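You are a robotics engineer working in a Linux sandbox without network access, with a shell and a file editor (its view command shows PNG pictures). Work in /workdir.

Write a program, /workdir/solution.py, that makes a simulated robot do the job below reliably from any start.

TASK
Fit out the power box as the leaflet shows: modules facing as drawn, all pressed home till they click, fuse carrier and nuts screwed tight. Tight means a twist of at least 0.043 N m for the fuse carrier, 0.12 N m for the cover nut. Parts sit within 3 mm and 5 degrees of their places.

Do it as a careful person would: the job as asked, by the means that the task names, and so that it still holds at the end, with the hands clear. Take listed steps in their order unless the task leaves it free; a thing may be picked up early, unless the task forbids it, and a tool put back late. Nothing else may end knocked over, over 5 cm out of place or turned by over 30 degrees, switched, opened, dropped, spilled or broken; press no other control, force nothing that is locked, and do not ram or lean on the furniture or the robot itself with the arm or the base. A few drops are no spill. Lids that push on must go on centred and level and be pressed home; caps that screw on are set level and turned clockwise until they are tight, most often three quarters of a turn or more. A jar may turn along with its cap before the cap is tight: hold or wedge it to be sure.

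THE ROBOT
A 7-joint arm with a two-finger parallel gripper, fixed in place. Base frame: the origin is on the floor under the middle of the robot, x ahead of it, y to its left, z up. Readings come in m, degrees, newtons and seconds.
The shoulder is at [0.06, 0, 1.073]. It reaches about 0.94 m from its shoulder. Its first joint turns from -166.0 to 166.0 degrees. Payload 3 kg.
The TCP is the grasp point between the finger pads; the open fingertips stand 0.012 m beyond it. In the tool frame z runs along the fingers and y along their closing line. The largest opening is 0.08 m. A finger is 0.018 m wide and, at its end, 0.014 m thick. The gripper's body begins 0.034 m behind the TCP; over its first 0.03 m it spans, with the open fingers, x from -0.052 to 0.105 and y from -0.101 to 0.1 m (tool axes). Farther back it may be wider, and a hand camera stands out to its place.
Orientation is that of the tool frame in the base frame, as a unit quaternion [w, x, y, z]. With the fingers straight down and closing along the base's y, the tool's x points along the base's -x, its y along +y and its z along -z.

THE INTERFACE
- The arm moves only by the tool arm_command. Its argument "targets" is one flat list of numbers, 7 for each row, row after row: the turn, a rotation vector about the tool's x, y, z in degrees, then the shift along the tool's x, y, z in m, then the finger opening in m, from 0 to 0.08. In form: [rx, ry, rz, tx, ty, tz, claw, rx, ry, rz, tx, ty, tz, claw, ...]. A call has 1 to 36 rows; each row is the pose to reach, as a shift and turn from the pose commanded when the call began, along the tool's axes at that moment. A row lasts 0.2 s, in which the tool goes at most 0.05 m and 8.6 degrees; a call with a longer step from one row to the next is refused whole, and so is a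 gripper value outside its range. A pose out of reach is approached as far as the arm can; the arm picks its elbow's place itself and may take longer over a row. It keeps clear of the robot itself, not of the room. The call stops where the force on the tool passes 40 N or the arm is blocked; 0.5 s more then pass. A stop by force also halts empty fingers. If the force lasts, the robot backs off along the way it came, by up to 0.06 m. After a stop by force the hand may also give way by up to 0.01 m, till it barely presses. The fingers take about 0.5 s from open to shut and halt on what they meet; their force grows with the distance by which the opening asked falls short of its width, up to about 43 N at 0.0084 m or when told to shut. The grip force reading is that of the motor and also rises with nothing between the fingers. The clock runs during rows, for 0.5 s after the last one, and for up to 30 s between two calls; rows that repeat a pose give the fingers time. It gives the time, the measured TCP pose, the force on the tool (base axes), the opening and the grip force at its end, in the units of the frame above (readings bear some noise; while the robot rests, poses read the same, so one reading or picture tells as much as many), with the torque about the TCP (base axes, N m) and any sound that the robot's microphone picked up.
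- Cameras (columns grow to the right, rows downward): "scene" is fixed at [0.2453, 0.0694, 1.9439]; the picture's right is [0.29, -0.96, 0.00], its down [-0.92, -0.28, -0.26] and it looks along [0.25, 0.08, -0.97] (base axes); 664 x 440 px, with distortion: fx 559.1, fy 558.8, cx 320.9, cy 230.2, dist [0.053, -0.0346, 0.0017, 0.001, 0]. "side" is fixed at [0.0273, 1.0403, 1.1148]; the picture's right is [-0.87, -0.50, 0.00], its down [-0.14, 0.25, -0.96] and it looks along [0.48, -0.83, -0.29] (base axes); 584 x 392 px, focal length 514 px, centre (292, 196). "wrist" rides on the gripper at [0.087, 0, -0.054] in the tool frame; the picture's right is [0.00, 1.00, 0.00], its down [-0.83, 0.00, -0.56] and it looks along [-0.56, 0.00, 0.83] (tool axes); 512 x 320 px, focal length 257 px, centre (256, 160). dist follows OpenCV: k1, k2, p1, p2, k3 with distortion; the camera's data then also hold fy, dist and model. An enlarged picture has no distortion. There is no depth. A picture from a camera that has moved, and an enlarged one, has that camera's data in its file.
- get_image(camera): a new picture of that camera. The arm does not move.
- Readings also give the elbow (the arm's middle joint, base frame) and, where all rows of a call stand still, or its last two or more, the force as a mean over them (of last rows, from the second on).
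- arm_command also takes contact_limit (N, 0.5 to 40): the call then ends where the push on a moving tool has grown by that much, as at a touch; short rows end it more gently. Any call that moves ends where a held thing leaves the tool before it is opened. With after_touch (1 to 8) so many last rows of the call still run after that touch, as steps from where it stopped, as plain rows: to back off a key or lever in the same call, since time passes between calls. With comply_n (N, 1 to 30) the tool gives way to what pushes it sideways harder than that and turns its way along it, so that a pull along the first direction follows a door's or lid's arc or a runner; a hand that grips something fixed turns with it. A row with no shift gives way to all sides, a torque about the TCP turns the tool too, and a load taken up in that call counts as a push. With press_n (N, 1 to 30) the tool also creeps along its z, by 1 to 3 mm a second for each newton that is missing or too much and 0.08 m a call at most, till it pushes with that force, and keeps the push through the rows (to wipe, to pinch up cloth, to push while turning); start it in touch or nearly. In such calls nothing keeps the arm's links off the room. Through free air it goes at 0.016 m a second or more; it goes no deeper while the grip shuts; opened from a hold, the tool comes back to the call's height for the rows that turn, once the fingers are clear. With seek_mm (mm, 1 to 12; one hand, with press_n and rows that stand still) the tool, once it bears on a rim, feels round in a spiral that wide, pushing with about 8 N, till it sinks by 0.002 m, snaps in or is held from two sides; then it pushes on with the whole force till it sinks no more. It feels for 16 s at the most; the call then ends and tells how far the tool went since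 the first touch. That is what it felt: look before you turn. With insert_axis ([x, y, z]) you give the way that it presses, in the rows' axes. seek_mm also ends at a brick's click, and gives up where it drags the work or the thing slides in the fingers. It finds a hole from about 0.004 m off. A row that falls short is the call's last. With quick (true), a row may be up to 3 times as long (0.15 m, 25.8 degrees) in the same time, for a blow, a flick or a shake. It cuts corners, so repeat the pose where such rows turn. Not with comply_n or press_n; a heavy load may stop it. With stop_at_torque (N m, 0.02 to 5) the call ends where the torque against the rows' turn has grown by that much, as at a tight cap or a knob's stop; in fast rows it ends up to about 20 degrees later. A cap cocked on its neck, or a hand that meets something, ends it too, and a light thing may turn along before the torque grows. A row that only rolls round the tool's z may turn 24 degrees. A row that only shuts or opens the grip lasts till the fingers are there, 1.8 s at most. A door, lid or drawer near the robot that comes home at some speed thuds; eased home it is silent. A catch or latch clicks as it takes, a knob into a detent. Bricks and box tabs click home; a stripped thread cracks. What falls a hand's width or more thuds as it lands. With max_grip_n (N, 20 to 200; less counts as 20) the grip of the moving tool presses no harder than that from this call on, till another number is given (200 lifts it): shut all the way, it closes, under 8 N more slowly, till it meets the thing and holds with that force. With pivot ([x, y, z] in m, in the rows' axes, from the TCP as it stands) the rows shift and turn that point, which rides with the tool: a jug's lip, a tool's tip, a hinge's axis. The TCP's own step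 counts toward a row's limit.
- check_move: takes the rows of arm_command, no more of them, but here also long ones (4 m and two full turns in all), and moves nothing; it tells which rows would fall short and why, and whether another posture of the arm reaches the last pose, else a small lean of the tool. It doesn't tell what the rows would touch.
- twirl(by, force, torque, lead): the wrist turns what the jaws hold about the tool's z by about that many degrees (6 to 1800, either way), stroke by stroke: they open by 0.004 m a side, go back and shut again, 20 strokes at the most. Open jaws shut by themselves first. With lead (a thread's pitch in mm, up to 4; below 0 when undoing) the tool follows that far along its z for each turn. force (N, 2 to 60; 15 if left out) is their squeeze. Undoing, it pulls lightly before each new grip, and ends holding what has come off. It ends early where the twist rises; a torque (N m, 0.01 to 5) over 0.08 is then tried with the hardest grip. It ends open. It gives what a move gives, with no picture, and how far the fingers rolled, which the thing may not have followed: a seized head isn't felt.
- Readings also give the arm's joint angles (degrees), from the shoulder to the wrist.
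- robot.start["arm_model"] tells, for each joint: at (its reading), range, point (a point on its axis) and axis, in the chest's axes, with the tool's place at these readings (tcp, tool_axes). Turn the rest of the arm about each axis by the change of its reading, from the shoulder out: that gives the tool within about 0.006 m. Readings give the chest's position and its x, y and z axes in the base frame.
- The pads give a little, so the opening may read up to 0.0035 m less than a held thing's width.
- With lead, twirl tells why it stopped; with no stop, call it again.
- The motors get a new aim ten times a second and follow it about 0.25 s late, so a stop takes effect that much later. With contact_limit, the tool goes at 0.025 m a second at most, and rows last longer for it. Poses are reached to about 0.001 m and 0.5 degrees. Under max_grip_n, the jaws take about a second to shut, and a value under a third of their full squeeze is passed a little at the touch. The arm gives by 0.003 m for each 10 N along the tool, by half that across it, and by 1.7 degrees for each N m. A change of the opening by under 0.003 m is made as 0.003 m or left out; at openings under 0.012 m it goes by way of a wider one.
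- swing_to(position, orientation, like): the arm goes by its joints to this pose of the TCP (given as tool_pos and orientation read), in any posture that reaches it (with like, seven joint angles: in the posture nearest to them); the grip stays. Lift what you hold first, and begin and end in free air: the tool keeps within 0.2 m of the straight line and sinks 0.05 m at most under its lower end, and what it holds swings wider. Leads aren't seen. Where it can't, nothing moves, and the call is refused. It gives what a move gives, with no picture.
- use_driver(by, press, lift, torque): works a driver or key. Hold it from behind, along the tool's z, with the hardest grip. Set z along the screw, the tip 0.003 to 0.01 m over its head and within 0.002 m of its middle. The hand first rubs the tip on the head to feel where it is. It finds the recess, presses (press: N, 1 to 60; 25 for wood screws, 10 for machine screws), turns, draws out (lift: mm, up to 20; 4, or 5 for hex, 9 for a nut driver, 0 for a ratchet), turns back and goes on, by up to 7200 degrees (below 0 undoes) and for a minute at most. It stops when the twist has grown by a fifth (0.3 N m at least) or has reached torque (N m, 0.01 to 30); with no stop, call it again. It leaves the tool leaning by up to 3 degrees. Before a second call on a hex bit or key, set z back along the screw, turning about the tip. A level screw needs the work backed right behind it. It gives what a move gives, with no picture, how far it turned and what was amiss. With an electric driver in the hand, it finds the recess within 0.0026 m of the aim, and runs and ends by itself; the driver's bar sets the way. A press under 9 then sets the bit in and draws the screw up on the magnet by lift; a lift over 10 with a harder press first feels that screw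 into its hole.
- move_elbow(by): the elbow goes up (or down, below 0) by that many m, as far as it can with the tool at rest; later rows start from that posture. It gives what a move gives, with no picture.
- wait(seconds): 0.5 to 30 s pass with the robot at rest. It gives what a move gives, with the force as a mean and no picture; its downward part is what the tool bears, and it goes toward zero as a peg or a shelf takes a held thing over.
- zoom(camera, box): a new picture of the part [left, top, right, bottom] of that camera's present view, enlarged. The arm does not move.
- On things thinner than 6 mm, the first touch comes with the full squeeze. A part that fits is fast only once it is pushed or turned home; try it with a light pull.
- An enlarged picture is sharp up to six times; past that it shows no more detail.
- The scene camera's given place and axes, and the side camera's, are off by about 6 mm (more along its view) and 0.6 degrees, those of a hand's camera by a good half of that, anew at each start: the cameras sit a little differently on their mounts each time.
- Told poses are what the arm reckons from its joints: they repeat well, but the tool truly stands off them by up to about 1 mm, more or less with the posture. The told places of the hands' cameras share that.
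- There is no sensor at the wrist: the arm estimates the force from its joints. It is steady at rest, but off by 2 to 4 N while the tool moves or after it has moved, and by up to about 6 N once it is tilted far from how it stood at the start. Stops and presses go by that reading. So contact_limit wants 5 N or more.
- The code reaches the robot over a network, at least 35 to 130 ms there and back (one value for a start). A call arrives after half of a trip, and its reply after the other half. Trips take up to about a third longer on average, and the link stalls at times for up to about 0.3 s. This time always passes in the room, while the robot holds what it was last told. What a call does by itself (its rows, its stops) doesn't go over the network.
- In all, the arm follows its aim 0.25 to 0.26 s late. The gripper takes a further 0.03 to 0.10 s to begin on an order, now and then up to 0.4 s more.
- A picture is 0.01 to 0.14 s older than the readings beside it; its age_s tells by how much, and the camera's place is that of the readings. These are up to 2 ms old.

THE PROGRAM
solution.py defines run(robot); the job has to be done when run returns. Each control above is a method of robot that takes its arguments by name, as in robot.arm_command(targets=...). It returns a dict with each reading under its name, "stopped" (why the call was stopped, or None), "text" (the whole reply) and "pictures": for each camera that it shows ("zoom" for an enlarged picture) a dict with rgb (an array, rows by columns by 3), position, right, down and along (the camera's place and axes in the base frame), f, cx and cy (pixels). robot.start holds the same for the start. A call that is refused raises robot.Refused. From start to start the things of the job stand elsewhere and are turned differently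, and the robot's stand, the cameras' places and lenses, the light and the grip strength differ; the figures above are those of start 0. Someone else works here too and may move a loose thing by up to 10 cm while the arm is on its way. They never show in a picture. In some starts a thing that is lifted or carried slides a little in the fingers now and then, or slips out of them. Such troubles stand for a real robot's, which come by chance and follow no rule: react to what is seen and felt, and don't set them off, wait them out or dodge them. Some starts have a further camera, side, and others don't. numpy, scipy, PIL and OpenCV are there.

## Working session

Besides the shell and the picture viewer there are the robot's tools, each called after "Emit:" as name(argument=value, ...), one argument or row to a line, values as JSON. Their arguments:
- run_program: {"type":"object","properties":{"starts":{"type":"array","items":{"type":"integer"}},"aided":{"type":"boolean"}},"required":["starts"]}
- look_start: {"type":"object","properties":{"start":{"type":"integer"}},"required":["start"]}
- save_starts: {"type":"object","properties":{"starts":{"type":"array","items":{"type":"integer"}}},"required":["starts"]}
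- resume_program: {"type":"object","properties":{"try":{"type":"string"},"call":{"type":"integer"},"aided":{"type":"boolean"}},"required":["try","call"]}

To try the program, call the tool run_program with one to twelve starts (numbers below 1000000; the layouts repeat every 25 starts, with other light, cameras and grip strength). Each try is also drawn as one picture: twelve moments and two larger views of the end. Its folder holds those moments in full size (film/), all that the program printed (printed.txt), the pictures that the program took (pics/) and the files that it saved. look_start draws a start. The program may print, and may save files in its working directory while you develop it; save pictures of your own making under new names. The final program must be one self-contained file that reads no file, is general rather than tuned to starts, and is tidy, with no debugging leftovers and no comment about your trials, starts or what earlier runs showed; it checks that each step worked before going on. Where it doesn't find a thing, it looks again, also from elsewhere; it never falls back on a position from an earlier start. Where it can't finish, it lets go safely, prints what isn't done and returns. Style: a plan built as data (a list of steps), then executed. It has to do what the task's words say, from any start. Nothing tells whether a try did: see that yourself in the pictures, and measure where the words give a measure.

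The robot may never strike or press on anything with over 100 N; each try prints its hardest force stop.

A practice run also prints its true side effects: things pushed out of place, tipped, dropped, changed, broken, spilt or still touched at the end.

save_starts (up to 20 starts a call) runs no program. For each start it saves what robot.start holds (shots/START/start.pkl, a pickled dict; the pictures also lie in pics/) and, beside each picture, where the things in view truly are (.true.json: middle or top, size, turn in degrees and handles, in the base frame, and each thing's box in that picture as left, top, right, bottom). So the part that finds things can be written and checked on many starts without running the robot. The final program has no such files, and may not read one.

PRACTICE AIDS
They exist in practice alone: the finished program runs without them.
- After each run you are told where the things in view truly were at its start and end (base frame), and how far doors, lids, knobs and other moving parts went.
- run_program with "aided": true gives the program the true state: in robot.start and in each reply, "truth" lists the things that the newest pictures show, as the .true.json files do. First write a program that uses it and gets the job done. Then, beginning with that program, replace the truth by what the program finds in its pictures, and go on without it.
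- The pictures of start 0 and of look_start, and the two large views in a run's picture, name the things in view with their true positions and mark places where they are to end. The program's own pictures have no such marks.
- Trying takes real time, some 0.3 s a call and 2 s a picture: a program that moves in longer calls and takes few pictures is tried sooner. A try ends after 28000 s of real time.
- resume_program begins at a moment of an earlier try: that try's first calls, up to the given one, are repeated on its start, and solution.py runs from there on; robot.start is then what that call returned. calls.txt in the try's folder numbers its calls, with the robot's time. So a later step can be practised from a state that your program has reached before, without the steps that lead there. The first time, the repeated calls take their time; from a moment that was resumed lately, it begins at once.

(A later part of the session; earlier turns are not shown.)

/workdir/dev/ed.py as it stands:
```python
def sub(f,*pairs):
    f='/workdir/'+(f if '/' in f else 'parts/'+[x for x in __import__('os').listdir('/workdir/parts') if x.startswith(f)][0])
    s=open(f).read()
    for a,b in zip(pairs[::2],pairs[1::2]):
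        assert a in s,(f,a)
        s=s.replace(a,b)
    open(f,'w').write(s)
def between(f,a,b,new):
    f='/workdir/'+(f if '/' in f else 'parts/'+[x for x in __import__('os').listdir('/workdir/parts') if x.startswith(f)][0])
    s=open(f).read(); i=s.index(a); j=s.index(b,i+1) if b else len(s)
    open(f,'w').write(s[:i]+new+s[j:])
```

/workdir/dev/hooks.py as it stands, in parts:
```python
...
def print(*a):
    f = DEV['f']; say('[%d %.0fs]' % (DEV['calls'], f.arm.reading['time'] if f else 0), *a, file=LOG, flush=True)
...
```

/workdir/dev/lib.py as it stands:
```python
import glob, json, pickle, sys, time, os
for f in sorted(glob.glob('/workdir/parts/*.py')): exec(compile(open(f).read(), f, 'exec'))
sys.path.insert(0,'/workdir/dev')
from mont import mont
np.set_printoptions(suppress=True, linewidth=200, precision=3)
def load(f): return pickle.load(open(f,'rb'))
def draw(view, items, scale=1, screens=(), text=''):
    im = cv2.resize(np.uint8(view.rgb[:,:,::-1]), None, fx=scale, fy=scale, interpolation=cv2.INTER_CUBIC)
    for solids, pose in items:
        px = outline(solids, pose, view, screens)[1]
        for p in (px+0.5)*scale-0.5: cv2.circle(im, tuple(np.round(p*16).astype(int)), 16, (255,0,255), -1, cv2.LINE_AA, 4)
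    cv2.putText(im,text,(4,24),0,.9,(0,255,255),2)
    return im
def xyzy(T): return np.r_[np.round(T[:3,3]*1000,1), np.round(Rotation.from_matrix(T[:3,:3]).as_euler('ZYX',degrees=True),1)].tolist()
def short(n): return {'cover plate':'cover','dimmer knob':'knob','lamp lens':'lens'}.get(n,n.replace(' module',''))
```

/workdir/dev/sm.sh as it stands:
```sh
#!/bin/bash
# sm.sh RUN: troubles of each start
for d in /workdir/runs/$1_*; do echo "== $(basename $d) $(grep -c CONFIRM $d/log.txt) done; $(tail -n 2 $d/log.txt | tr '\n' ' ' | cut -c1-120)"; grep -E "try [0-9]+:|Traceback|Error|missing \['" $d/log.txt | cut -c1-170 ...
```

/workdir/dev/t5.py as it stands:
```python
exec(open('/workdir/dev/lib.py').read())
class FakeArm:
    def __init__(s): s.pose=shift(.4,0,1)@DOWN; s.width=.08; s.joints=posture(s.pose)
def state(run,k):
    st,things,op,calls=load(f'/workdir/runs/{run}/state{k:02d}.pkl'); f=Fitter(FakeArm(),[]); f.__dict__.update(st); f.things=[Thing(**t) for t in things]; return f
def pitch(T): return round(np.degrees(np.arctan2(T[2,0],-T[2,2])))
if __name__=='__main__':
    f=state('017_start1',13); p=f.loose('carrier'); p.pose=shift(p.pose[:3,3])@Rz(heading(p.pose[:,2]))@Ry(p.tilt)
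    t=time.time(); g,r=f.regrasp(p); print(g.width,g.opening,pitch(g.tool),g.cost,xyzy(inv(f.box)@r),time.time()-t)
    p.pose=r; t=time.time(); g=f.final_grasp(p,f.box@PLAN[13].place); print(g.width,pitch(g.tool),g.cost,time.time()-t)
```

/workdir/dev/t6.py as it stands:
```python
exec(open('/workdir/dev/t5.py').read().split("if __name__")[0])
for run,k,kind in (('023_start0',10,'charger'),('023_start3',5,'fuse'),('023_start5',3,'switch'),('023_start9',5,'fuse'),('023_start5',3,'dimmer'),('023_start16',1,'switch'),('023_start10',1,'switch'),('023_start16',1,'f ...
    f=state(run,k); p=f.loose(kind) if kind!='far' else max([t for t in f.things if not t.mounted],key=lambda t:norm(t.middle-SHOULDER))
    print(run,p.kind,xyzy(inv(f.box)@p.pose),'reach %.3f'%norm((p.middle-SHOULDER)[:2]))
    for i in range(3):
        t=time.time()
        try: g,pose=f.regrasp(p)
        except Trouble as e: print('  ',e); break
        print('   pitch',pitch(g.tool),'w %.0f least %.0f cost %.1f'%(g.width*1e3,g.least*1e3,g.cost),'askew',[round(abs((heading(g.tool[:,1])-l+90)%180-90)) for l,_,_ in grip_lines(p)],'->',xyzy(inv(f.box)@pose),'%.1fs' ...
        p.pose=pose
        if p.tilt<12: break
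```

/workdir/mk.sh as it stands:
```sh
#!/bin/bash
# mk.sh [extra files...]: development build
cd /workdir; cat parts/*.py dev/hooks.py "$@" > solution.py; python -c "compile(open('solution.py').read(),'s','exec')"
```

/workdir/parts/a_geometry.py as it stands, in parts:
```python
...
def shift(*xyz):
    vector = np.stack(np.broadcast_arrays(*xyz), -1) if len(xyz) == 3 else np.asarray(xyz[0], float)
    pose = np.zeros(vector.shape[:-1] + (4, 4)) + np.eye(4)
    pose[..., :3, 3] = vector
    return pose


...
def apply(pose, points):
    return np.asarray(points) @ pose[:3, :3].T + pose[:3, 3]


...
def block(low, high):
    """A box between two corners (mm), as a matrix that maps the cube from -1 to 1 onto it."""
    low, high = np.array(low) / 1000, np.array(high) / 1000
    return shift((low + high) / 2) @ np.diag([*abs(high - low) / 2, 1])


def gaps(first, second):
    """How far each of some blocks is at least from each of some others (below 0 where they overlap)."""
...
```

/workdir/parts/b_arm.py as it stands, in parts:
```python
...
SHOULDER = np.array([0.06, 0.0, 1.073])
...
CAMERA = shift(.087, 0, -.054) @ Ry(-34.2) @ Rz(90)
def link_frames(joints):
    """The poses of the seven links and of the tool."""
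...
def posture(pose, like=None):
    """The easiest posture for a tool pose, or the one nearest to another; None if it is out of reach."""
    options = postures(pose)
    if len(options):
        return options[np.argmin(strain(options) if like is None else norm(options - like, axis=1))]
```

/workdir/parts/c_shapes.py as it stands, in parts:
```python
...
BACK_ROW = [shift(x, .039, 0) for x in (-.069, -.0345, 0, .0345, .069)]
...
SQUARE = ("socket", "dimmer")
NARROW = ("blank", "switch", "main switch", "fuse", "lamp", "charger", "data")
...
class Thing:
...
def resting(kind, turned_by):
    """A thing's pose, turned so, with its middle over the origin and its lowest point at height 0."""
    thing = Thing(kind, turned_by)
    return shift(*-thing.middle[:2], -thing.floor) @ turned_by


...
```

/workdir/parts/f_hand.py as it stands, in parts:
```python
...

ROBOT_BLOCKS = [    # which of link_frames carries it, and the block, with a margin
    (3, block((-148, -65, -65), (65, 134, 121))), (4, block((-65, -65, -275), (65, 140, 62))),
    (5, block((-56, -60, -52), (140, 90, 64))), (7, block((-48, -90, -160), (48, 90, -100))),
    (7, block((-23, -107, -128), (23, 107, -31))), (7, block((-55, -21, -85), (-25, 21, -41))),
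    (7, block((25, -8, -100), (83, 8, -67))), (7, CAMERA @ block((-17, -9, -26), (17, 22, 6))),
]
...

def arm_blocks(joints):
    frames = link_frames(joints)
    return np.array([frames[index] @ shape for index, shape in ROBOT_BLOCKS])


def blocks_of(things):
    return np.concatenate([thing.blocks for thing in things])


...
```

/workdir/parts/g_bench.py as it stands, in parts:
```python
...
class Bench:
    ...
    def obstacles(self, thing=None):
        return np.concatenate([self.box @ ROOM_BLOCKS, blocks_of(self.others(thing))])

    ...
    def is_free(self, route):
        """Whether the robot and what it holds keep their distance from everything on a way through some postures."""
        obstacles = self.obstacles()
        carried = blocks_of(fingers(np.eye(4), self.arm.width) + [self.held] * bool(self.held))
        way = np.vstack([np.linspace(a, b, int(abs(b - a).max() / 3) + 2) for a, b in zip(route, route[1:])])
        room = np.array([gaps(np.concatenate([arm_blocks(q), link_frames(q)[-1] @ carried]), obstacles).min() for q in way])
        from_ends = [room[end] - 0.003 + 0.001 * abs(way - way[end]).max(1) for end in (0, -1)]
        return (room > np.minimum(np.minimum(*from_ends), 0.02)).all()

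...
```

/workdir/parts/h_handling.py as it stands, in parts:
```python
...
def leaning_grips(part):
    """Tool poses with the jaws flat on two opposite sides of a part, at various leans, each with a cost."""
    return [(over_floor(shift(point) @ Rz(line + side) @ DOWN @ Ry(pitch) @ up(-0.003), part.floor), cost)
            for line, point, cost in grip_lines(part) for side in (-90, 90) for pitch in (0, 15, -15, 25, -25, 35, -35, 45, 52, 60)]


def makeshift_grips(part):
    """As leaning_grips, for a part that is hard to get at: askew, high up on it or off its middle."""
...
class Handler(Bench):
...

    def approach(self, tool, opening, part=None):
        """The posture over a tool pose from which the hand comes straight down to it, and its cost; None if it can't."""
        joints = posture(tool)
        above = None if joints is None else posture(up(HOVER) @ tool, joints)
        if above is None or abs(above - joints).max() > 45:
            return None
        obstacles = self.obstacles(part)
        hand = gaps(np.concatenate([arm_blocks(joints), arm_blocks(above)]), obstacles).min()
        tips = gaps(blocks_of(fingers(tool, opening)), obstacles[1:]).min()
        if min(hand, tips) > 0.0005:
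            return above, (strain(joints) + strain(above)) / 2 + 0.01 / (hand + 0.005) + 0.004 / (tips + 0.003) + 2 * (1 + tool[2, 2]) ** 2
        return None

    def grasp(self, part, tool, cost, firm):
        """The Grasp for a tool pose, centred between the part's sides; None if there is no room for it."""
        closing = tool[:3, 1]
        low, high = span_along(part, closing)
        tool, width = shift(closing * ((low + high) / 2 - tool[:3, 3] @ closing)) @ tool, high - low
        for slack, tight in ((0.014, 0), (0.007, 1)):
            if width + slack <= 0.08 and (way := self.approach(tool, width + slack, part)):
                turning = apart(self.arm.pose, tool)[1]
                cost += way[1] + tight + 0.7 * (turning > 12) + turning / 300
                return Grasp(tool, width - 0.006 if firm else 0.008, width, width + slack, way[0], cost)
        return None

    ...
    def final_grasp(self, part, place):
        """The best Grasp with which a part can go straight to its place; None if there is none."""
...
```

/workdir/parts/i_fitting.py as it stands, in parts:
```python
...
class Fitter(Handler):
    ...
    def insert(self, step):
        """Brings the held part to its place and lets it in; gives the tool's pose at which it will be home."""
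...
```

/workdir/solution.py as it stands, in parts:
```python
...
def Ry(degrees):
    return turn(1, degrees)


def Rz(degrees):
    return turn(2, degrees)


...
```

```bash
cd /workdir && python - <<'E'
import sys; sys.path.insert(0,'dev')
from ed import *
between('f','ROBOT_BLOCKS = [','ROOM_BLOCKS','''ROBOT_BLOCKS = [    # which of link_frames carries it, a block, and how far the robot stands out round that
    (3, block((-85, -2, -2), (2, 71, 58)), .062), (4, block((-2, -2, -215), (2, 78, 1)), .06), (5, block((0, -8, 0), (88, 38, 10)), .05),
    (7, block((-46, -88, -158), (46, 88, -102)), .002), (7, block((-20, -101, -125), (20, 101, -34)), .004),
    (7, block((-52, -18, -82), (-25, 18, -44)), .003), (7, block((25, -6, -98), (81, 6, -69)), .002),
    (7, CAMERA @ block((-15, -7, -24), (15, 20, 4)), .002),
]
''')
between('f','def arm_blocks','def blocks_of','''def arm_gap(joints, obstacles):
    """How near the robot, without its fingers, comes to some blocks in a posture."""
    frames = link_frames(joints)
    blocks = np.array([frames[index] @ shape for index, shape, _ in ROBOT_BLOCKS])
    return (gaps(blocks, obstacles).min(1) - [padding for _, _, padding in ROBOT_BLOCKS]).min()


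''')
sub('g','gaps(np.concatenate([arm_blocks(q), link_frames(q)[-1] @ carried]), obstacles).min()','min(arm_gap(q, obstacles), gaps(link_frames(q)[-1] @ carried, obstacles).min())')
sub('h','gaps(np.concatenate([arm_blocks(joints), arm_blocks(above)]), obstacles).min()','min(arm_gap(joints, obstacles), arm_gap(above, obstacles))')
E
cat > dev/t7.py <<'E'
exec(open('/workdir/dev/t5.py').read().split("if __name__")[0])
from multiprocessing import Pool
def one(a):
    s,seed=a; rng=np.random.default_rng(seed); f=state(f'023_start{s}',0)
    for t in f.things:
        if t.kind in NARROW+SQUARE: pass
    while True:
        kind=rng.choice(['charger','switch','lamp','socket','dimmer'])
        pose=f.box@shift(rng.uniform(-.55,.3),rng.uniform(-.21,.28),-.045)@Rz(rng.uniform(0,360))@resting(kind,Ry(81) if kind in NARROW else np.eye(4))
        p=Thing(kind,pose); r=norm((p.middle-SHOULDER)[:2]); g=gaps(p.blocks,blocks_of(f.things)).min()
        lf=apply(inv(f.things[2].pose),p.middle)
        if r<.89 and g>.012 and (r>.8 or g<.04): break
    f.things.append(p)
    def any_(grips,firm): return any(f.grasp(p,*g,firm) for g in grips)
    res='final' if f.final_grasp(p,f.box@BACK_ROW[0]) else 'firm' if any_(leaning_grips(p),True) else 'makeshift' if any_(makeshift_grips(p),False) else None
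    if res is None:
        f.things=[t for t in f.things if t.mounted or t is p]
        res='blocked' if any_(leaning_grips(p),True) or any_(makeshift_grips(p),False) else 'NONE'
    return res,s,kind,round(r,3),round(g*1000),np.round(apply(inv(f.box),p.middle)[:2]*1000),np.round(lf[:2]*1000)
if __name__=='__main__':
    with Pool(2) as P: R=P.map(one,[(s,1000*s+i) for s in (0,2,3,5,9,10,16,22) for i in range(40)])
    from collections import Counter; print(Counter(r[0] for r in R))
    for r in R:
        if r[0] in('NONE','blocked'): print(*r)
E
export OMP_NUM_THREADS=1; python dev/t6.py | grep -A3 "start0\|start16 ch"; time python dev/t7.py
```

```text
023_start0 charger [-302.7, 266.2, -33.6, -48.7, 81.0, -1.1] reach 0.854
   there is no way to take the charger
023_start3 fuse [-343.6, 250.9, -35.6, 38.5, 88.6, -24.4] reach 0.875
   pitch 42 w 47 least 8 cost 2.9 askew [18, 72] -> [-449.6, -179.0, -33.8, -100.4, 88.6, -16.9] 3.2s
--
023_start16 charger [-280.7, 268.6, -33.7, 73.3, 80.9, 0.6] reach 0.884
   pitch 42 w 46 least 8 cost 4.8 askew [9, 81] -> [-272.9, -21.7, -34.1, 58.3, 80.9, 0.7] 3.0s
   pitch -25 w 45 least 39 cost 3.1 askew [0, 90] -> [-275.0, -25.0, -25.0, 6.7, 0.0, 0.1] 0.4s
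Counter({'firm': 218, 'final': 72, 'makeshift': 30})
real	0m12.331s
user	0m22.715s
sys	0m0.118s
```

```bash
cd /workdir && python - <<'E'
import sys; sys.path.insert(0,'dev')
from ed import *
sub('h','def approach(self, tool, opening, part=None):','def approach(self, tool, opening, part=None, nearest=0.0005):',
'if min(hand, tips) > 0.0005:','if hand > nearest and tips > 0.0005:','self.approach(tool, width + slack, part)):','self.approach(tool, width + slack, part, 0.0005 if firm else -0.003)):')
sub('dev/t7.py','and (r>.8 or g<.04): break','and (r>.83 or g<.03) and (lf[1]>-.08 or g<.02): break','range(40)','range(100)')
E
export OMP_NUM_THREADS=1; python dev/t6.py | grep -A2 "start0"; time python dev/t7.py
```

```text
023_start0 charger [-302.7, 266.2, -33.6, -48.7, 81.0, -1.1] reach 0.854
   pitch 52 w 48 least 8 cost 7.5 askew [63, 27] -> [-276.2, -28.8, -34.1, -108.6, 80.9, -1.0] 3.4s
   pitch -25 w 45 least 39 cost 1.5 askew [0, 90] -> [-274.9, -25.0, -25.0, -110.6, -0.1, -0.1] 0.6s
Counter({'firm': 536, 'final': 143, 'makeshift': 119, 'blocked': 1, 'NONE': 1})
blocked 2 switch 0.889 23 [262. 250.] [267.  70.]
NONE 9 charger 0.882 15 [292. 246.] [255.  50.]
real	0m42.997s
user	1m23.035s
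sys	0m0.109s
```

```bash
cd /workdir && rm -f runs/01[0-8]*/p0*.pkl && ./mk.sh
```

```text
(no output)
```

Emit:
run_program(
  starts=[0,3,5,9,14,16,23,24,17,10],
)

```text
start 0: the program ran to its end; ended at 1530 s after 728 calls; force stops 1, the hardest at 40 N; side effects: none; picture: runs/024_start0/film.png
truly, at the start (base frame, m): cover plate middle [0.726, -0.257, 0.753], turned -70.0 degrees; socket module middle [0.352, 0.405, 0.756], turned 13.0 degrees; switch module middle [0.624, 0.351, 0.75], turned 65.0 degrees; socket module middle [0.396, 0.306, 0.756], turned 17.0 degrees; switch module middle [0.664, 0.512, 0.75], turned 39.0 degrees; dimmer module middle [0.498, 0.424, 0.76], turned -27.0 degrees; fuse module middle [0.631, 0.26, 0.751], turned 90.0 degrees; blank module middle [0.401, 0.034, 0.75], turned -12.0 degrees; main switch module middle [0.333, 0.564, 0.75], turned 72.0 degrees; lamp module middle [0.411, 0.612, 0.751], turned 23.0 degrees; charger module middle [0.609, 0.433, 0.75], turned -114.0 degrees; charger module middle [0.814, 0.406, 0.75], turned 42.0 degrees; data module middle [0.426, 0.528, 0.75], turned -60.0 degrees; data module middle [0.349, 0.494, 0.75], turned -104.0 degrees; dimmer knob middle [0.441, -0.129, 0.776], turned 157.0 degrees; lamp lens middle [0.423, -0.171, 0.774], turned 157.0 degrees
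truly, at the end (base frame, m): cover plate middle [0.544, 0.1, 0.798], turned -90.0 degrees; socket module middle [0.582, 0.1, 0.781], turned -90.0 degrees; switch module middle [0.583, 0.134, 0.783], turned -90.0 degrees; socket module middle [0.582, 0.169, 0.781], turned -90.0 degrees; switch module middle [0.583, 0.065, 0.784], turned -90.0 degrees; dimmer module middle [0.582, 0.031, 0.786], turned -90.0 degrees; fuse module middle [0.504, 0.18, 0.781], turned 90.0 degrees; blank module middle [0.505, 0.157, 0.781], turned 90.0 degrees; main switch module middle [0.505, 0.134, 0.783], turned -91.0 degrees; lamp module middle [0.505, 0.111, 0.784], turned 90.0 degrees; charger module middle [0.505, 0.088, 0.781], turned 90.0 degrees; charger module middle [0.505, 0.065, 0.781], turned 90.0 degrees; data module middle [0.505, 0.019, 0.781], turned -90.0 degrees; data module middle [0.505, 0.042, 0.781], turned -90.0 degrees; dimmer knob middle [0.582, 0.031, 0.805], turned 157.0 degrees; lamp lens middle [0.504, 0.111, 0.804], turned -128.0 degrees

start 3: the program ran to its end; ended at 1585 s after 768 calls; force stops 0; side effects: none; picture: runs/024_start3/film.png
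truly, at the start (base frame, m): cover plate middle [0.633, -0.323, 0.753], turned 114.0 degrees; socket module middle [0.684, 0.221, 0.756], turned -7.0 degrees; switch module middle [0.4, 0.449, 0.75], turned 145.0 degrees; socket module middle [0.666, 0.293, 0.756], turned -147.0 degrees; switch module middle [0.735, 0.119, 0.75], turned -8.0 degrees; dimmer module middle [0.465, 0.541, 0.76], turned -122.0 degrees; fuse module middle [0.84, 0.395, 0.751], turned 153.0 degrees; blank module middle [0.511, 0.213, 0.75], turned -154.0 degrees; main switch module middle [0.532, 0.304, 0.75], turned 60.0 degrees; lamp module middle [0.461, 0.115, 0.751], turned 34.0 degrees; charger module middle [0.685, 0.373, 0.75], turned 30.0 degrees; charger module middle [0.441, 0.291, 0.75], turned -172.0 degrees; data module middle [0.438, 0.36, 0.75], turned -157.0 degrees; data module middle [0.585, 0.223, 0.75], turned 108.0 degrees; dimmer knob middle [0.426, -0.083, 0.776], turned -175.0 degrees; lamp lens middle [0.43, -0.128, 0.774], turned -175.0 degrees
truly, at the end (base frame, m): cover plate middle [0.593, 0.05, 0.798], turned 90.0 degrees; socket module middle [0.632, 0.119, 0.781], turned -90.0 degrees; switch module middle [0.633, 0.085, 0.783], turned -90.0 degrees; socket module middle [0.632, 0.05, 0.781], turned -90.0 degrees; switch module middle [0.633, 0.015, 0.783], turned -90.0 degrees; dimmer module middle [0.632, -0.019, 0.786], turned -90.0 degrees; fuse module middle [0.554, 0.131, 0.781], turned 90.0 degrees; blank module middle [0.555, 0.107, 0.781], turned -90.0 degrees; main switch module middle [0.555, 0.085, 0.783], turned -90.0 degrees; lamp module middle [0.554, 0.061, 0.784], turned 90.0 degrees; charger module middle [0.555, 0.015, 0.781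], turned 90.0 degrees; charger module middle [0.555, 0.038, 0.781], turned 90.0 degrees; data module middle [0.555, -0.008, 0.781], turned -90.0 degrees; data module middle [0.555, -0.031, 0.781], turned -90.0 degrees; dimmer knob middle [0.632, -0.019, 0.805], turned -172.0 degrees; lamp lens middle [0.554, 0.061, 0.804], turned 120.0 degrees

start 5: the program ran to its end; ended at 1639 s after 770 calls; force stops 0; side effects: none; picture: runs/024_start5/film.png
truly, at the start (base frame, m): cover plate middle [0.359, -0.73, 0.753], turned 133.0 degrees; socket module middle [0.363, -0.298, 0.756], turned -74.0 degrees; switch module middle [0.7, -0.19, 0.75], turned -108.0 degrees; socket module middle [0.515, -0.16, 0.756], turned 51.0 degrees; switch module middle [0.618, -0.466, 0.75], turned 175.0 degrees; dimmer module middle [0.928, -0.128, 0.76], turned -53.0 degrees; fuse module middle [0.718, -0.385, 0.751], turned -45.0 degrees; blank module middle [0.46, -0.245, 0.75], turned 176.0 degrees; main switch module middle [0.698, 0.034, 0.75], turned -49.0 degrees; lamp module middle [0.609, -0.162, 0.751], turned -163.0 degrees; charger module middle [0.618, -0.043, 0.75], turned 60.0 degrees; charger module middle [0.766, -0.266, 0.75], turned -147.0 degrees; data module middle [0.682, -0.097, 0.75], turned -137.0 degrees; data module middle [0.821, -0.112, 0.75], turned 126.0 degrees; dimmer knob middle [0.258, -0.411, 0.776], turned 140.0 degrees; lamp lens middle [0.229, -0.445, 0.774], turned 140.0 degrees
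truly, at the end (base frame, m): cover plate middle [0.526, -0.384, 0.798], turned -135.0 degrees; socket module middle [0.602, -0.363, 0.781], turned -135.0 degrees; switch module middle [0.578, -0.387, 0.783], turned -135.0 degrees; socket module middle [0.553, -0.412, 0.781], turned -135.0 degrees; switch module middle [0.529, -0.436, 0.783], turned -135.0 degrees; dimmer module middle [0.504, -0.46, 0.786], turned -135.0 degrees; fuse module middle [0.555, -0.299, 0.781], turned 45.0 degrees; blank module middle [0.539, -0.316, 0.781], turned -135.0 degrees; main switch module middle [0.523, -0.332, 0.783], turned -135.0 degrees; lamp module middle [0.506, -0.349, 0.784], turned 45.0 degrees; charger module middle [0.49, -0.365, 0.781], turned 45.0 degrees; charger module middle [0.474, -0.381, 0.781], turned -135.0 degrees; data module middle [0.458, -0.397, 0.781], turned -135.0 degrees; data module middle [0.441, -0.414, 0.781], turned -135.0 degrees; dimmer knob middle [0.504, -0.46, 0.805], turned 141.0 degrees; lamp lens middle [0.506, -0.349, 0.804], turned -113.0 degrees

start 9: the program ran to its end; ended at 1980 s after 1020 calls; force stops 1, the hardest at 41 N; side effects: none; picture: runs/024_start9/film.png
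truly, at the start (base frame, m): cover plate middle [0.706, 0.244, 0.753], turned -39.0 degrees; socket module middle [0.211, 0.785, 0.756], turned -64.0 degrees; switch module middle [0.317, 0.439, 0.75], turned 115.0 degrees; socket module middle [0.085, 0.512, 0.756], turned -107.0 degrees; switch module middle [0.314, 0.301, 0.75], turned 41.0 degrees; dimmer module middle [0.26, 0.844, 0.76], turned -164.0 degrees; fuse module middle [0.3, 0.507, 0.751], turned -74.0 degrees; blank module middle [0.307, 0.603, 0.75], turned 157.0 degrees; main switch module middle [0.422, 0.654, 0.75], turned -14.0 degrees; lamp module middle [0.2, 0.513, 0.751], turned 161.0 degrees; charger module middle [0.16, 0.674, 0.75], turned -64.0 degrees; charger module middle [0.012, 0.726, 0.75], turned 148.0 degrees; data module middle [0.301, 0.704, 0.75], turned 36.0 degrees; data module middle [0.606, 0.51, 0.75], turned 72.0 degrees; dimmer knob middle [0.553, 0.193, 0.776], turned -135.0 degrees; lamp lens middle [0.584, 0.161, 0.774], turned -135.0 degrees
truly, at the end (base frame, m): cover plate middle [0.455, 0.455, 0.798], turned 135.0 degrees; socket module middle [0.482, 0.482, 0.781], turned -45.0 degrees; switch module middle [0.507, 0.458, 0.783], turned -45.0 degrees; socket module middle [0.433, 0.531, 0.781], turned -45.0 degrees; switch module middle [0.458, 0.507, 0.783], turned -45.0 degrees; dimmer module middle [0.531, 0.433, 0.786], turned -45.0 degrees; fuse module middle [0.37, 0.484, 0.781], turned 135.0 degrees; blank module middle [0.387, 0.468, 0.781], turned 135.0 degrees; main switch module middle [0.403, 0.452, 0.783], turned -45.0 degrees; lamp module middle [0.419, 0.436, 0.784], turned -45.0 degrees; charger module middle [0.436, 0.419, 0.781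], turned 135.0 degrees; charger module middle [0.452, 0.403, 0.781], turned 135.0 degrees; data module middle [0.468, 0.387, 0.781], turned -45.0 degrees; data module middle [0.484, 0.37, 0.781], turned -44.0 degrees; dimmer knob middle [0.531, 0.433, 0.807], turned -135.0 degrees; lamp lens middle [0.42, 0.435, 0.804], turned -45.0 degrees

start 14: the program ran to its end; ended at 2028 s after 1004 calls; force stops 0; side effects: none; picture: runs/024_start14/film.png
truly, at the start (base frame, m): cover plate middle [0.647, -0.201, 0.753], turned -163.0 degrees; socket module middle [0.422, 0.108, 0.756], turned -154.0 degrees; switch module middle [0.501, 0.366, 0.75], turned 92.0 degrees; socket module middle [0.61, 0.354, 0.756], turned -130.0 degrees; switch module middle [0.445, 0.195, 0.75], turned 136.0 degrees; dimmer module middle [0.656, 0.553, 0.76], turned 20.0 degrees; fuse module middle [0.687, 0.632, 0.751], turned 36.0 degrees; blank module middle [0.52, 0.435, 0.75], turned 131.0 degrees; main switch module middle [0.415, 0.54, 0.75], turned 65.0 degrees; lamp module middle [0.479, 0.608, 0.751], turned -160.0 degrees; charger module middle [0.439, 0.433, 0.75], turned 14.0 degrees; charger module middle [0.394, 0.263, 0.75], turned -165.0 degrees; data module middle [0.688, 0.322, 0.75], turned -110.0 degrees; data module middle [0.737, 0.427, 0.75], turned -79.0 degrees; dimmer knob middle [0.433, -0.067, 0.776], turned -180.0 degrees; lamp lens middle [0.433, -0.112, 0.774], turned -180.0 degrees
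truly, at the end (base frame, m): cover plate middle [0.593, 0.15, 0.798], turned -90.0 degrees; socket module middle [0.632, 0.219, 0.781], turned -90.0 degrees; switch module middle [0.633, 0.115, 0.783], turned -90.0 degrees; socket module middle [0.632, 0.15, 0.781], turned -90.0 degrees; switch module middle [0.633, 0.185, 0.783], turned -90.0 degrees; dimmer module middle [0.632, 0.081, 0.786], turned -90.0 degrees; fuse module middle [0.554, 0.23, 0.781], turned 90.0 degrees; blank module middle [0.555, 0.207, 0.781], turned 90.0 degrees; main switch module middle [0.555, 0.184, 0.783], turned -90.0 degrees; lamp module middle [0.555, 0.161, 0.784], turned -90.0 degrees; charger module middle [0.555, 0.115, 0.781], turned 90.0 degrees; charger module middle [0.555, 0.139, 0.782], turned 90.0 degrees; data module middle [0.555, 0.093, 0.781], turned -90.0 degrees; data module middle [0.554, 0.069, 0.781], turned -89.0 degrees; dimmer knob middle [0.632, 0.081, 0.805], turned -180.0 degrees; lamp lens middle [0.554, 0.161, 0.804], turned -60.0 degrees

start 16: the program ran to its end; ended at 966 s after 564 calls; force stops 0; side effects: none; picture: runs/024_start16/film.png
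truly, at the start (base frame, m): cover plate middle [0.589, -0.289, 0.753], turned 74.0 degrees; socket module middle [0.69, 0.468, 0.756], turned -172.0 degrees; switch module middle [0.464, 0.048, 0.75], turned 179.0 degrees; socket module middle [0.557, 0.458, 0.756], turned 105.0 degrees; switch module middle [0.483, 0.441, 0.75], turned 128.0 degrees; dimmer module middle [0.534, 0.292, 0.76], turned 73.0 degrees; fuse module middle [0.546, 0.634, 0.751], turned 62.0 degrees; blank module middle [0.455, 0.298, 0.75], turned 31.0 degrees; main switch module middle [0.383, 0.274, 0.75], turned 8.0 degrees; lamp module middle [0.612, 0.258, 0.751], turned 54.0 degrees; charger module middle [0.859, 0.383, 0.75], turned 163.0 degrees; charger module middle [0.389, 0.406, 0.75], turned 116.0 degrees; data module middle [0.439, 0.522, 0.75], turned 47.0 degrees; data module middle [0.664, 0.357, 0.75], turned 55.0 degrees; dimmer knob middle [0.4, -0.141, 0.776], turned -170.0 degrees; lamp lens middle [0.408, -0.185, 0.774], turned -170.0 degrees
truly, at the end (base frame, m): cover plate middle [0.589, -0.289, 0.753], turned 74.0 degrees; socket module middle [0.632, 0.1, 0.781], turned -90.0 degrees; switch module middle [0.633, 0.134, 0.783], turned -90.0 degrees; socket module middle [0.632, 0.169, 0.781], turned -90.0 degrees; switch module middle [0.633, 0.065, 0.783], turned -90.0 degrees; dimmer module middle [0.632, 0.031, 0.786], turned -90.0 degrees; fuse module middle [0.554, 0.18, 0.781], turned 90.0 degrees; blank module middle [0.555, 0.157, 0.781], turned 90.0 degrees; main switch module middle [0.555, 0.134, 0.783], turned -90.0 degrees; lamp module middle [0.555, 0.111, 0.784], turned -89.0 degrees; charger module middle [0.859, 0.383, 0.75], turned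 163.0 degrees; charger module middle [0.555, 0.088, 0.781], turned 90.0 degrees; data module middle [0.439, 0.522, 0.75], turned 47.0 degrees; data module middle [0.664, 0.357, 0.75], turned 55.0 degrees; dimmer knob middle [0.4, -0.141, 0.776], turned -170.0 degrees; lamp lens middle [0.408, -0.185, 0.774], turned -170.0 degrees

start 23: the program ran to its end; ended at 1686 s after 816 calls; force stops 0; side effects: none; picture: runs/024_start23/film.png
truly, at the start (base frame, m): cover plate middle [0.66, -0.173, 0.753], turned -83.0 degrees; socket module middle [0.482, 0.109, 0.756], turned 143.0 degrees; switch module middle [0.681, 0.356, 0.75], turned -53.0 degrees; socket module middle [0.605, 0.37, 0.756], turned 85.0 degrees; switch module middle [0.465, 0.21, 0.75], turned 141.0 degrees; dimmer module middle [0.76, 0.548, 0.76], turned -169.0 degrees; fuse module middle [0.537, 0.486, 0.751], turned 173.0 degrees; blank module middle [0.674, 0.446, 0.75], turned 20.0 degrees; main switch module middle [0.766, 0.373, 0.75], turned 124.0 degrees; lamp module middle [0.745, 0.181, 0.751], turned -176.0 degrees; charger module middle [0.673, 0.561, 0.75], turned 26.0 degrees; charger module middle [0.47, 0.31, 0.75], turned -120.0 degrees; data module middle [0.565, 0.605, 0.75], turned 109.0 degrees; data module middle [0.462, 0.395, 0.75], turned -154.0 degrees; dimmer knob middle [0.52, 0.019, 0.776], turned -179.0 degrees; lamp lens middle [0.52, -0.026, 0.774], turned -179.0 degrees
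truly, at the end (base frame, m): cover plate middle [0.643, 0.15, 0.798], turned -90.0 degrees; socket module middle [0.682, 0.219, 0.781], turned -90.0 degrees; switch module middle [0.683, 0.115, 0.783], turned -90.0 degrees; socket module middle [0.682, 0.15, 0.781], turned -90.0 degrees; switch module middle [0.683, 0.184, 0.783], turned -90.0 degrees; dimmer module middle [0.682, 0.081, 0.786], turned -90.0 degrees; fuse module middle [0.604, 0.23, 0.781], turned -90.0 degrees; blank module middle [0.605, 0.207, 0.781], turned 90.0 degrees; main switch module middle [0.605, 0.184, 0.783], turned -90.0 degrees; lamp module middle [0.605, 0.161, 0.784], turned -90.0 degrees; charger module middle [0.605, 0.115, 0.781], turned 90.0 degrees; charger module middle [0.605, 0.138, 0.781], turned -90.0 degrees; data module middle [0.605, 0.069, 0.781], turned -90.0 degrees; data module middle [0.605, 0.092, 0.781], turned -90.0 degrees; dimmer knob middle [0.682, 0.081, 0.805], turned -166.0 degrees; lamp lens middle [0.605, 0.161, 0.804], turned -89.0 degrees

start 24: the program ran to its end; ended at 1289 s after 777 calls; force stops 0; side effects: none; picture: runs/024_start24/film.png
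truly, at the start (base frame, m): cover plate middle [0.623, -0.205, 0.753], turned -86.0 degrees; socket module middle [0.557, 0.355, 0.756], turned -171.0 degrees; switch module middle [0.562, 0.643, 0.75], turned 39.0 degrees; socket module middle [0.503, 0.469, 0.756], turned 135.0 degrees; switch module middle [0.462, 0.037, 0.75], turned 147.0 degrees; dimmer module middle [0.717, 0.571, 0.76], turned -48.0 degrees; fuse module middle [0.511, 0.284, 0.751], turned -91.0 degrees; blank module middle [0.801, 0.31, 0.75], turned -161.0 degrees; main switch module middle [0.776, 0.479, 0.75], turned -151.0 degrees; lamp module middle [0.699, 0.246, 0.751], turned -140.0 degrees; charger module middle [0.423, 0.372, 0.75], turned 125.0 degrees; charger module middle [0.625, 0.327, 0.75], turned 125.0 degrees; data module middle [0.413, 0.272, 0.75], turned 145.0 degrees; data module middle [0.658, 0.414, 0.75], turned -109.0 degrees; dimmer knob middle [0.393, -0.048, 0.776], turned -153.0 degrees; lamp lens middle [0.413, -0.088, 0.774], turned -153.0 degrees
truly, at the end (base frame, m): cover plate middle [0.623, -0.205, 0.753], turned -86.0 degrees; socket module middle [0.632, 0.169, 0.781], turned -90.0 degrees; switch module middle [0.633, 0.065, 0.783], turned -90.0 degrees; socket module middle [0.632, 0.1, 0.781], turned -90.0 degrees; switch module middle [0.633, 0.134, 0.783], turned -90.0 degrees; dimmer module middle [0.632, 0.031, 0.786], turned -90.0 degrees; fuse module middle [0.554, 0.18, 0.781], turned 90.0 degrees; blank module middle [0.554, 0.157, 0.781], turned -90.0 degrees; main switch module middle [0.555, 0.134, 0.783], turned -90.0 degrees; lamp module middle [0.555, 0.111, 0.784], turned -90.0 degrees; charger module middle [0.555,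 0.088, 0.781], turned 90.0 degrees; charger module middle [0.555, 0.065, 0.781], turned 90.0 degrees; data module middle [0.555, 0.042, 0.781], turned -90.0 degrees; data module middle [0.555, 0.019, 0.781], turned -90.0 degrees; dimmer knob middle [0.393, -0.048, 0.776], turned -153.0 degrees; lamp lens middle [0.413, -0.088, 0.774], turned -153.0 degrees

start 17: the program ran to its end; ended at 1745 s after 821 calls; force stops 0; side effects: none; picture: runs/024_start17/film.png
truly, at the start (base frame, m): cover plate middle [0.796, 0.079, 0.753], turned 137.0 degrees; socket module middle [0.364, 0.455, 0.756], turned 75.0 degrees; switch module middle [0.384, 0.57, 0.75], turned -145.0 degrees; socket module middle [0.247, 0.679, 0.756], turned 82.0 degrees; switch module middle [0.211, 0.462, 0.75], turned -86.0 degrees; dimmer module middle [0.15, 0.529, 0.76], turned 14.0 degrees; fuse module middle [0.288, 0.505, 0.751], turned 135.0 degrees; blank module middle [0.255, 0.405, 0.75], turned 170.0 degrees; main switch module middle [0.255, 0.806, 0.75], turned -130.0 degrees; lamp module middle [0.366, 0.803, 0.751], turned 119.0 degrees; charger module middle [0.371, 0.684, 0.75], turned 64.0 degrees; charger module middle [0.319, 0.357, 0.75], turned -23.0 degrees; data module middle [0.489, 0.587, 0.75], turned 135.0 degrees; data module middle [0.397, 0.29, 0.75], turned -142.0 degrees; dimmer knob middle [0.549, 0.132, 0.776], turned -146.0 degrees; lamp lens middle [0.574, 0.095, 0.774], turned -146.0 degrees
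truly, at the end (base frame, m): cover plate middle [0.525, 0.384, 0.798], turned 135.0 degrees; socket module middle [0.504, 0.46, 0.781], turned -45.0 degrees; switch module middle [0.578, 0.388, 0.783], turned -45.0 degrees; socket module middle [0.553, 0.412, 0.781], turned -45.0 degrees; switch module middle [0.529, 0.437, 0.783], turned -45.0 degrees; dimmer module middle [0.602, 0.363, 0.786], turned -45.0 degrees; fuse module middle [0.441, 0.413, 0.781], turned 135.0 degrees; blank module middle [0.457, 0.397, 0.781], turned 135.0 degrees; main switch module middle [0.474, 0.381, 0.783], turned -45.0 degrees; lamp module middle [0.49, 0.365, 0.784], turned -45.0 degrees; charger module middle [0.523, 0.332, 0.781], turned 135.0 degrees; charger module middle [0.506, 0.349, 0.781], turned -45.0 degrees; data module middle [0.555, 0.3, 0.781], turned -45.0 degrees; data module middle [0.539, 0.316, 0.781], turned -45.0 degrees; dimmer knob middle [0.602, 0.363, 0.805], turned -155.0 degrees; lamp lens middle [0.49, 0.365, 0.804], turned -70.0 degrees

start 10: the program ran to its end; ended at 1510 s after 707 calls; force stops 0; side effects: none; picture: runs/024_start10/film.png
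truly, at the start (base frame, m): cover plate middle [0.679, 0.137, 0.753], turned -49.0 degrees; socket module middle [0.275, 0.564, 0.756], turned 35.0 degrees; switch module middle [0.077, 0.747, 0.75], turned -109.0 degrees; socket module middle [0.286, 0.829, 0.756], turned -39.0 degrees; switch module middle [0.161, 0.415, 0.75], turned -116.0 degrees; dimmer module middle [0.241, 0.639, 0.76], turned 89.0 degrees; fuse module middle [0.124, 0.518, 0.751], turned -57.0 degrees; blank module middle [0.069, 0.479, 0.75], turned 79.0 degrees; main switch module middle [0.283, 0.292, 0.75], turned -36.0 degrees; lamp module middle [0.164, 0.314, 0.751], turned 156.0 degrees; charger module middle [0.045, 0.619, 0.75], turned -37.0 degrees; charger module middle [-0.006, 0.675, 0.75], turned 21.0 degrees; data module middle [0.467, 0.468, 0.75], turned -20.0 degrees; data module middle [0.231, 0.374, 0.75], turned -99.0 degrees; dimmer knob middle [0.326, 0.216, 0.776], turned -133.0 degrees; lamp lens middle [0.359, 0.185, 0.774], turned -133.0 degrees
truly, at the end (base frame, m): cover plate middle [0.384, 0.385, 0.798], turned -45.0 degrees; socket module middle [0.363, 0.46, 0.781], turned -45.0 degrees; switch module middle [0.436, 0.388, 0.783], turned -45.0 degrees; socket module middle [0.411, 0.412, 0.781], turned -45.0 degrees; switch module middle [0.387, 0.436, 0.783], turned -45.0 degrees; dimmer module middle [0.46, 0.363, 0.786], turned -45.0 degrees; fuse module middle [0.299, 0.413, 0.781], turned -45.0 degrees; blank module middle [0.316, 0.397, 0.781], turned 135.0 degrees; main switch module middle [0.332, 0.381, 0.783], turned -45.0 degrees; lamp module middle [0.349, 0.365, 0.784], turned 135.0 degrees; charger module middle [0.365, 0.349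, 0.781], turned 135.0 degrees; charger module middle [0.381, 0.332, 0.781], turned -45.0 degrees; data module middle [0.414, 0.3, 0.781], turned -45.0 degrees; data module middle [0.397, 0.316, 0.781], turned -45.0 degrees; dimmer knob middle [0.46, 0.363, 0.805], turned -133.0 degrees; lamp lens middle [0.349, 0.365, 0.804], turned -14.0 degrees
```

```bash
cd /workdir; dev/sm.sh 024 9
```

```text
== 024_start0 19 done; [723 1530s] The power box is fitted out. [723 1530s] END real 2250 
[287 466s] main switch, try 1: the jaws missed the main switch
[443 720s] charger, try 1: swing_to was refused: it found no way there; nothing moved
[445 721s] charger, try 2: swing_to was refused: it found no way there; nothing moved
== 024_start10 19 done; [707 1510s] The power box is fitted out. [707 1510s] END real 2170 
== 024_start14 19 done; [996 2028s] The power box is fitted out. [996 2028s] END real 2802 
[140 245s] switch, try 1: the hand was stopped: stopped in row 5: the held thing left the tool; the commanded pose is now the measured one
[328 542s] main switch, try 1: the hand was stopped: the held thing left the tool; the commanded pose is now the measured one
[508 846s] data, try 1: the hand was stopped: the held thing left the tool; the commanded pose is now the measured one
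[584 986s] data, try 1: the hand was stopped: stopped in row 3: the held thing left the tool; the commanded pose is now the measured one
[648 1093s] data, try 2: the hand was stopped: stopped in row 4: the held thing left the tool; the commanded pose is now the measured one
[708 1188s] data, try 3: the hand was stopped: stopped in row 5: the held thing left the tool; the commanded pose is now the measured one
[734 1230s] data, try 4: swing_to was refused: it found no way there; nothing moved
[785 1316s] carrier, try 1: the hand was stopped: the held thing left the tool; the commanded pose is now the measured one
[822 1383s] carrier, try 2: swing_to was refused: it found no way there; nothing moved
== 024_start16 10 done; [564 966s] Not done: charger, data, data, carrier, lens, knob, cover, nut, nut [564 966s] END real 1590 
[218 367s] fuse, try 1: the hand met something on its way down to the fuse
[445 729s] charger, try 1: there is no free way to a pose
[468 770s] charger, try 2: there is no free way to a pose
[491 815s] charger, try 3: there is no free way to a pose
[515 863s] charger, try 4: there is no free way to a pose
[539 910s] charger, try 5: there is no free way to a pose
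[562 954s] charger, try 6: there is no free way to a pose
== 024_start17 19 done; [821 1745s] The power box is fitted out. [821 1745s] END real 2593 
[88 162s] switch, try 1: the hand was stopped: stopped in row 5: the held thing left the tool; the commanded pose is now the measured one
== 024_start23 19 done; [809 1686s] The power box is fitted out. [809 1686s] END real 2393 
[43 86s] SURVEY () missing ['fuse']
[506 835s] data, try 1: swing_to was refused: it found no way there; nothing moved
[618 1014s] carrier, try 1: swing_to was refused: it found no way there; nothing moved
[773 1463s] nut, try 1: the nut doesn't sit in its place
== 024_start24 13 done; [758 1289s] Not done: carrier, lens, knob, cover, nut, nut [758 1289s] END real 1902 
[579 987s] carrier, try 1: swing_to was refused: it found no way there; nothing moved
[612 1045s] carrier, try 2: swing_to was refused: it found no way there; nothing moved
[647 1102s] carrier, try 3: swing_to was refused: it found no way there; nothing moved
[681 1159s] carrier, try 4: swing_to was refused: it found no way there; nothing moved
[715 1216s] carrier, try 5: swing_to was refused: it found no way there; nothing moved
[749 1272s] carrier, try 6: swing_to was refused: it found no way there; nothing moved
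== 024_start3 19 done; [765 1585s] The power box is fitted out. [765 1585s] END real 2345 
[254 404s] fuse, try 1: swing_to was refused: it found no way there; nothing moved
== 024_start5 19 done; [770 1638s] The power box is fitted out. [770 1638s] END real 2414 
[132 226s] switch, try 1: the jaws missed the switch
[756 1535s] nut, try 1: the turning was stopped: it has come off its thread and is still held
== 024_start9 19 done; [1020 1980s] The power box is fitted out. [1020 1980s] END real 2822 
[421 678s] charger, try 1: the hand was stopped: stopped in row 4: the held thing left the tool; the commanded pose is now the measured one
[577 903s] data, try 1: the hand was stopped: the held thing left the tool; the commanded pose is now the measured one
[705 1104s] data, try 2: the data could not be brought into the hand
[726 1137s] data, try 3: the hand was stopped: stopped in row 5: the held thing left the tool; the commanded pose is now the measured one
[769 1203s] data, try 4: the hand was stopped: stopped in row 4: the held thing left the tool; the commanded pose is now the measured one
[790 1237s] data, try 5: the hand was stopped: stopped in row 5: the held thing left the tool; the commanded pose is now the measured one
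[931 1518s] cover, try 1: the hand was stopped: stopped in row 4: the held thing left the tool; the commanded pose is now the measured one
```

```bash
cd /workdir; ls; wc -l parts/*.py dev/hooks.py; cat mk.sh; ls runs | tail -12; cat dev/sm.sh
```

```text
dev
mk.sh
parts
pics
runs
shots
solution.py
start0
v
  107 parts/a_geometry.py
   56 parts/b_arm.py
  169 parts/c_shapes.py
  166 parts/d_vision.py
  163 parts/e_recognise.py
  124 parts/f_hand.py
  194 parts/g_bench.py
  293 parts/h_handling.py
  200 parts/i_fitting.py
   94 dev/hooks.py
 1566 total
#!/bin/bash
# mk.sh [extra files...]: development build
cd /workdir; cat parts/*.py dev/hooks.py "$@" > solution.py; python -c "compile(open('solution.py').read(),'s','exec')"
023_start5
023_start9
024_start0
024_start10
024_start14
024_start16
024_start17
024_start23
024_start24
024_start3
024_start5
024_start9
#!/bin/bash
# sm.sh RUN: troubles of each start
for d in /workdir/runs/$1_*; do echo "== $(basename $d) $(grep -c CONFIRM $d/log.txt) done; $(tail -n 2 $d/log.txt | tr '\n' ' ' | cut -c1-120)"; grep -E "try [0-9]+:|Traceback|Error|missing \['" $d/log.txt | cut -c1-170 | head -${2:-12}; done
```

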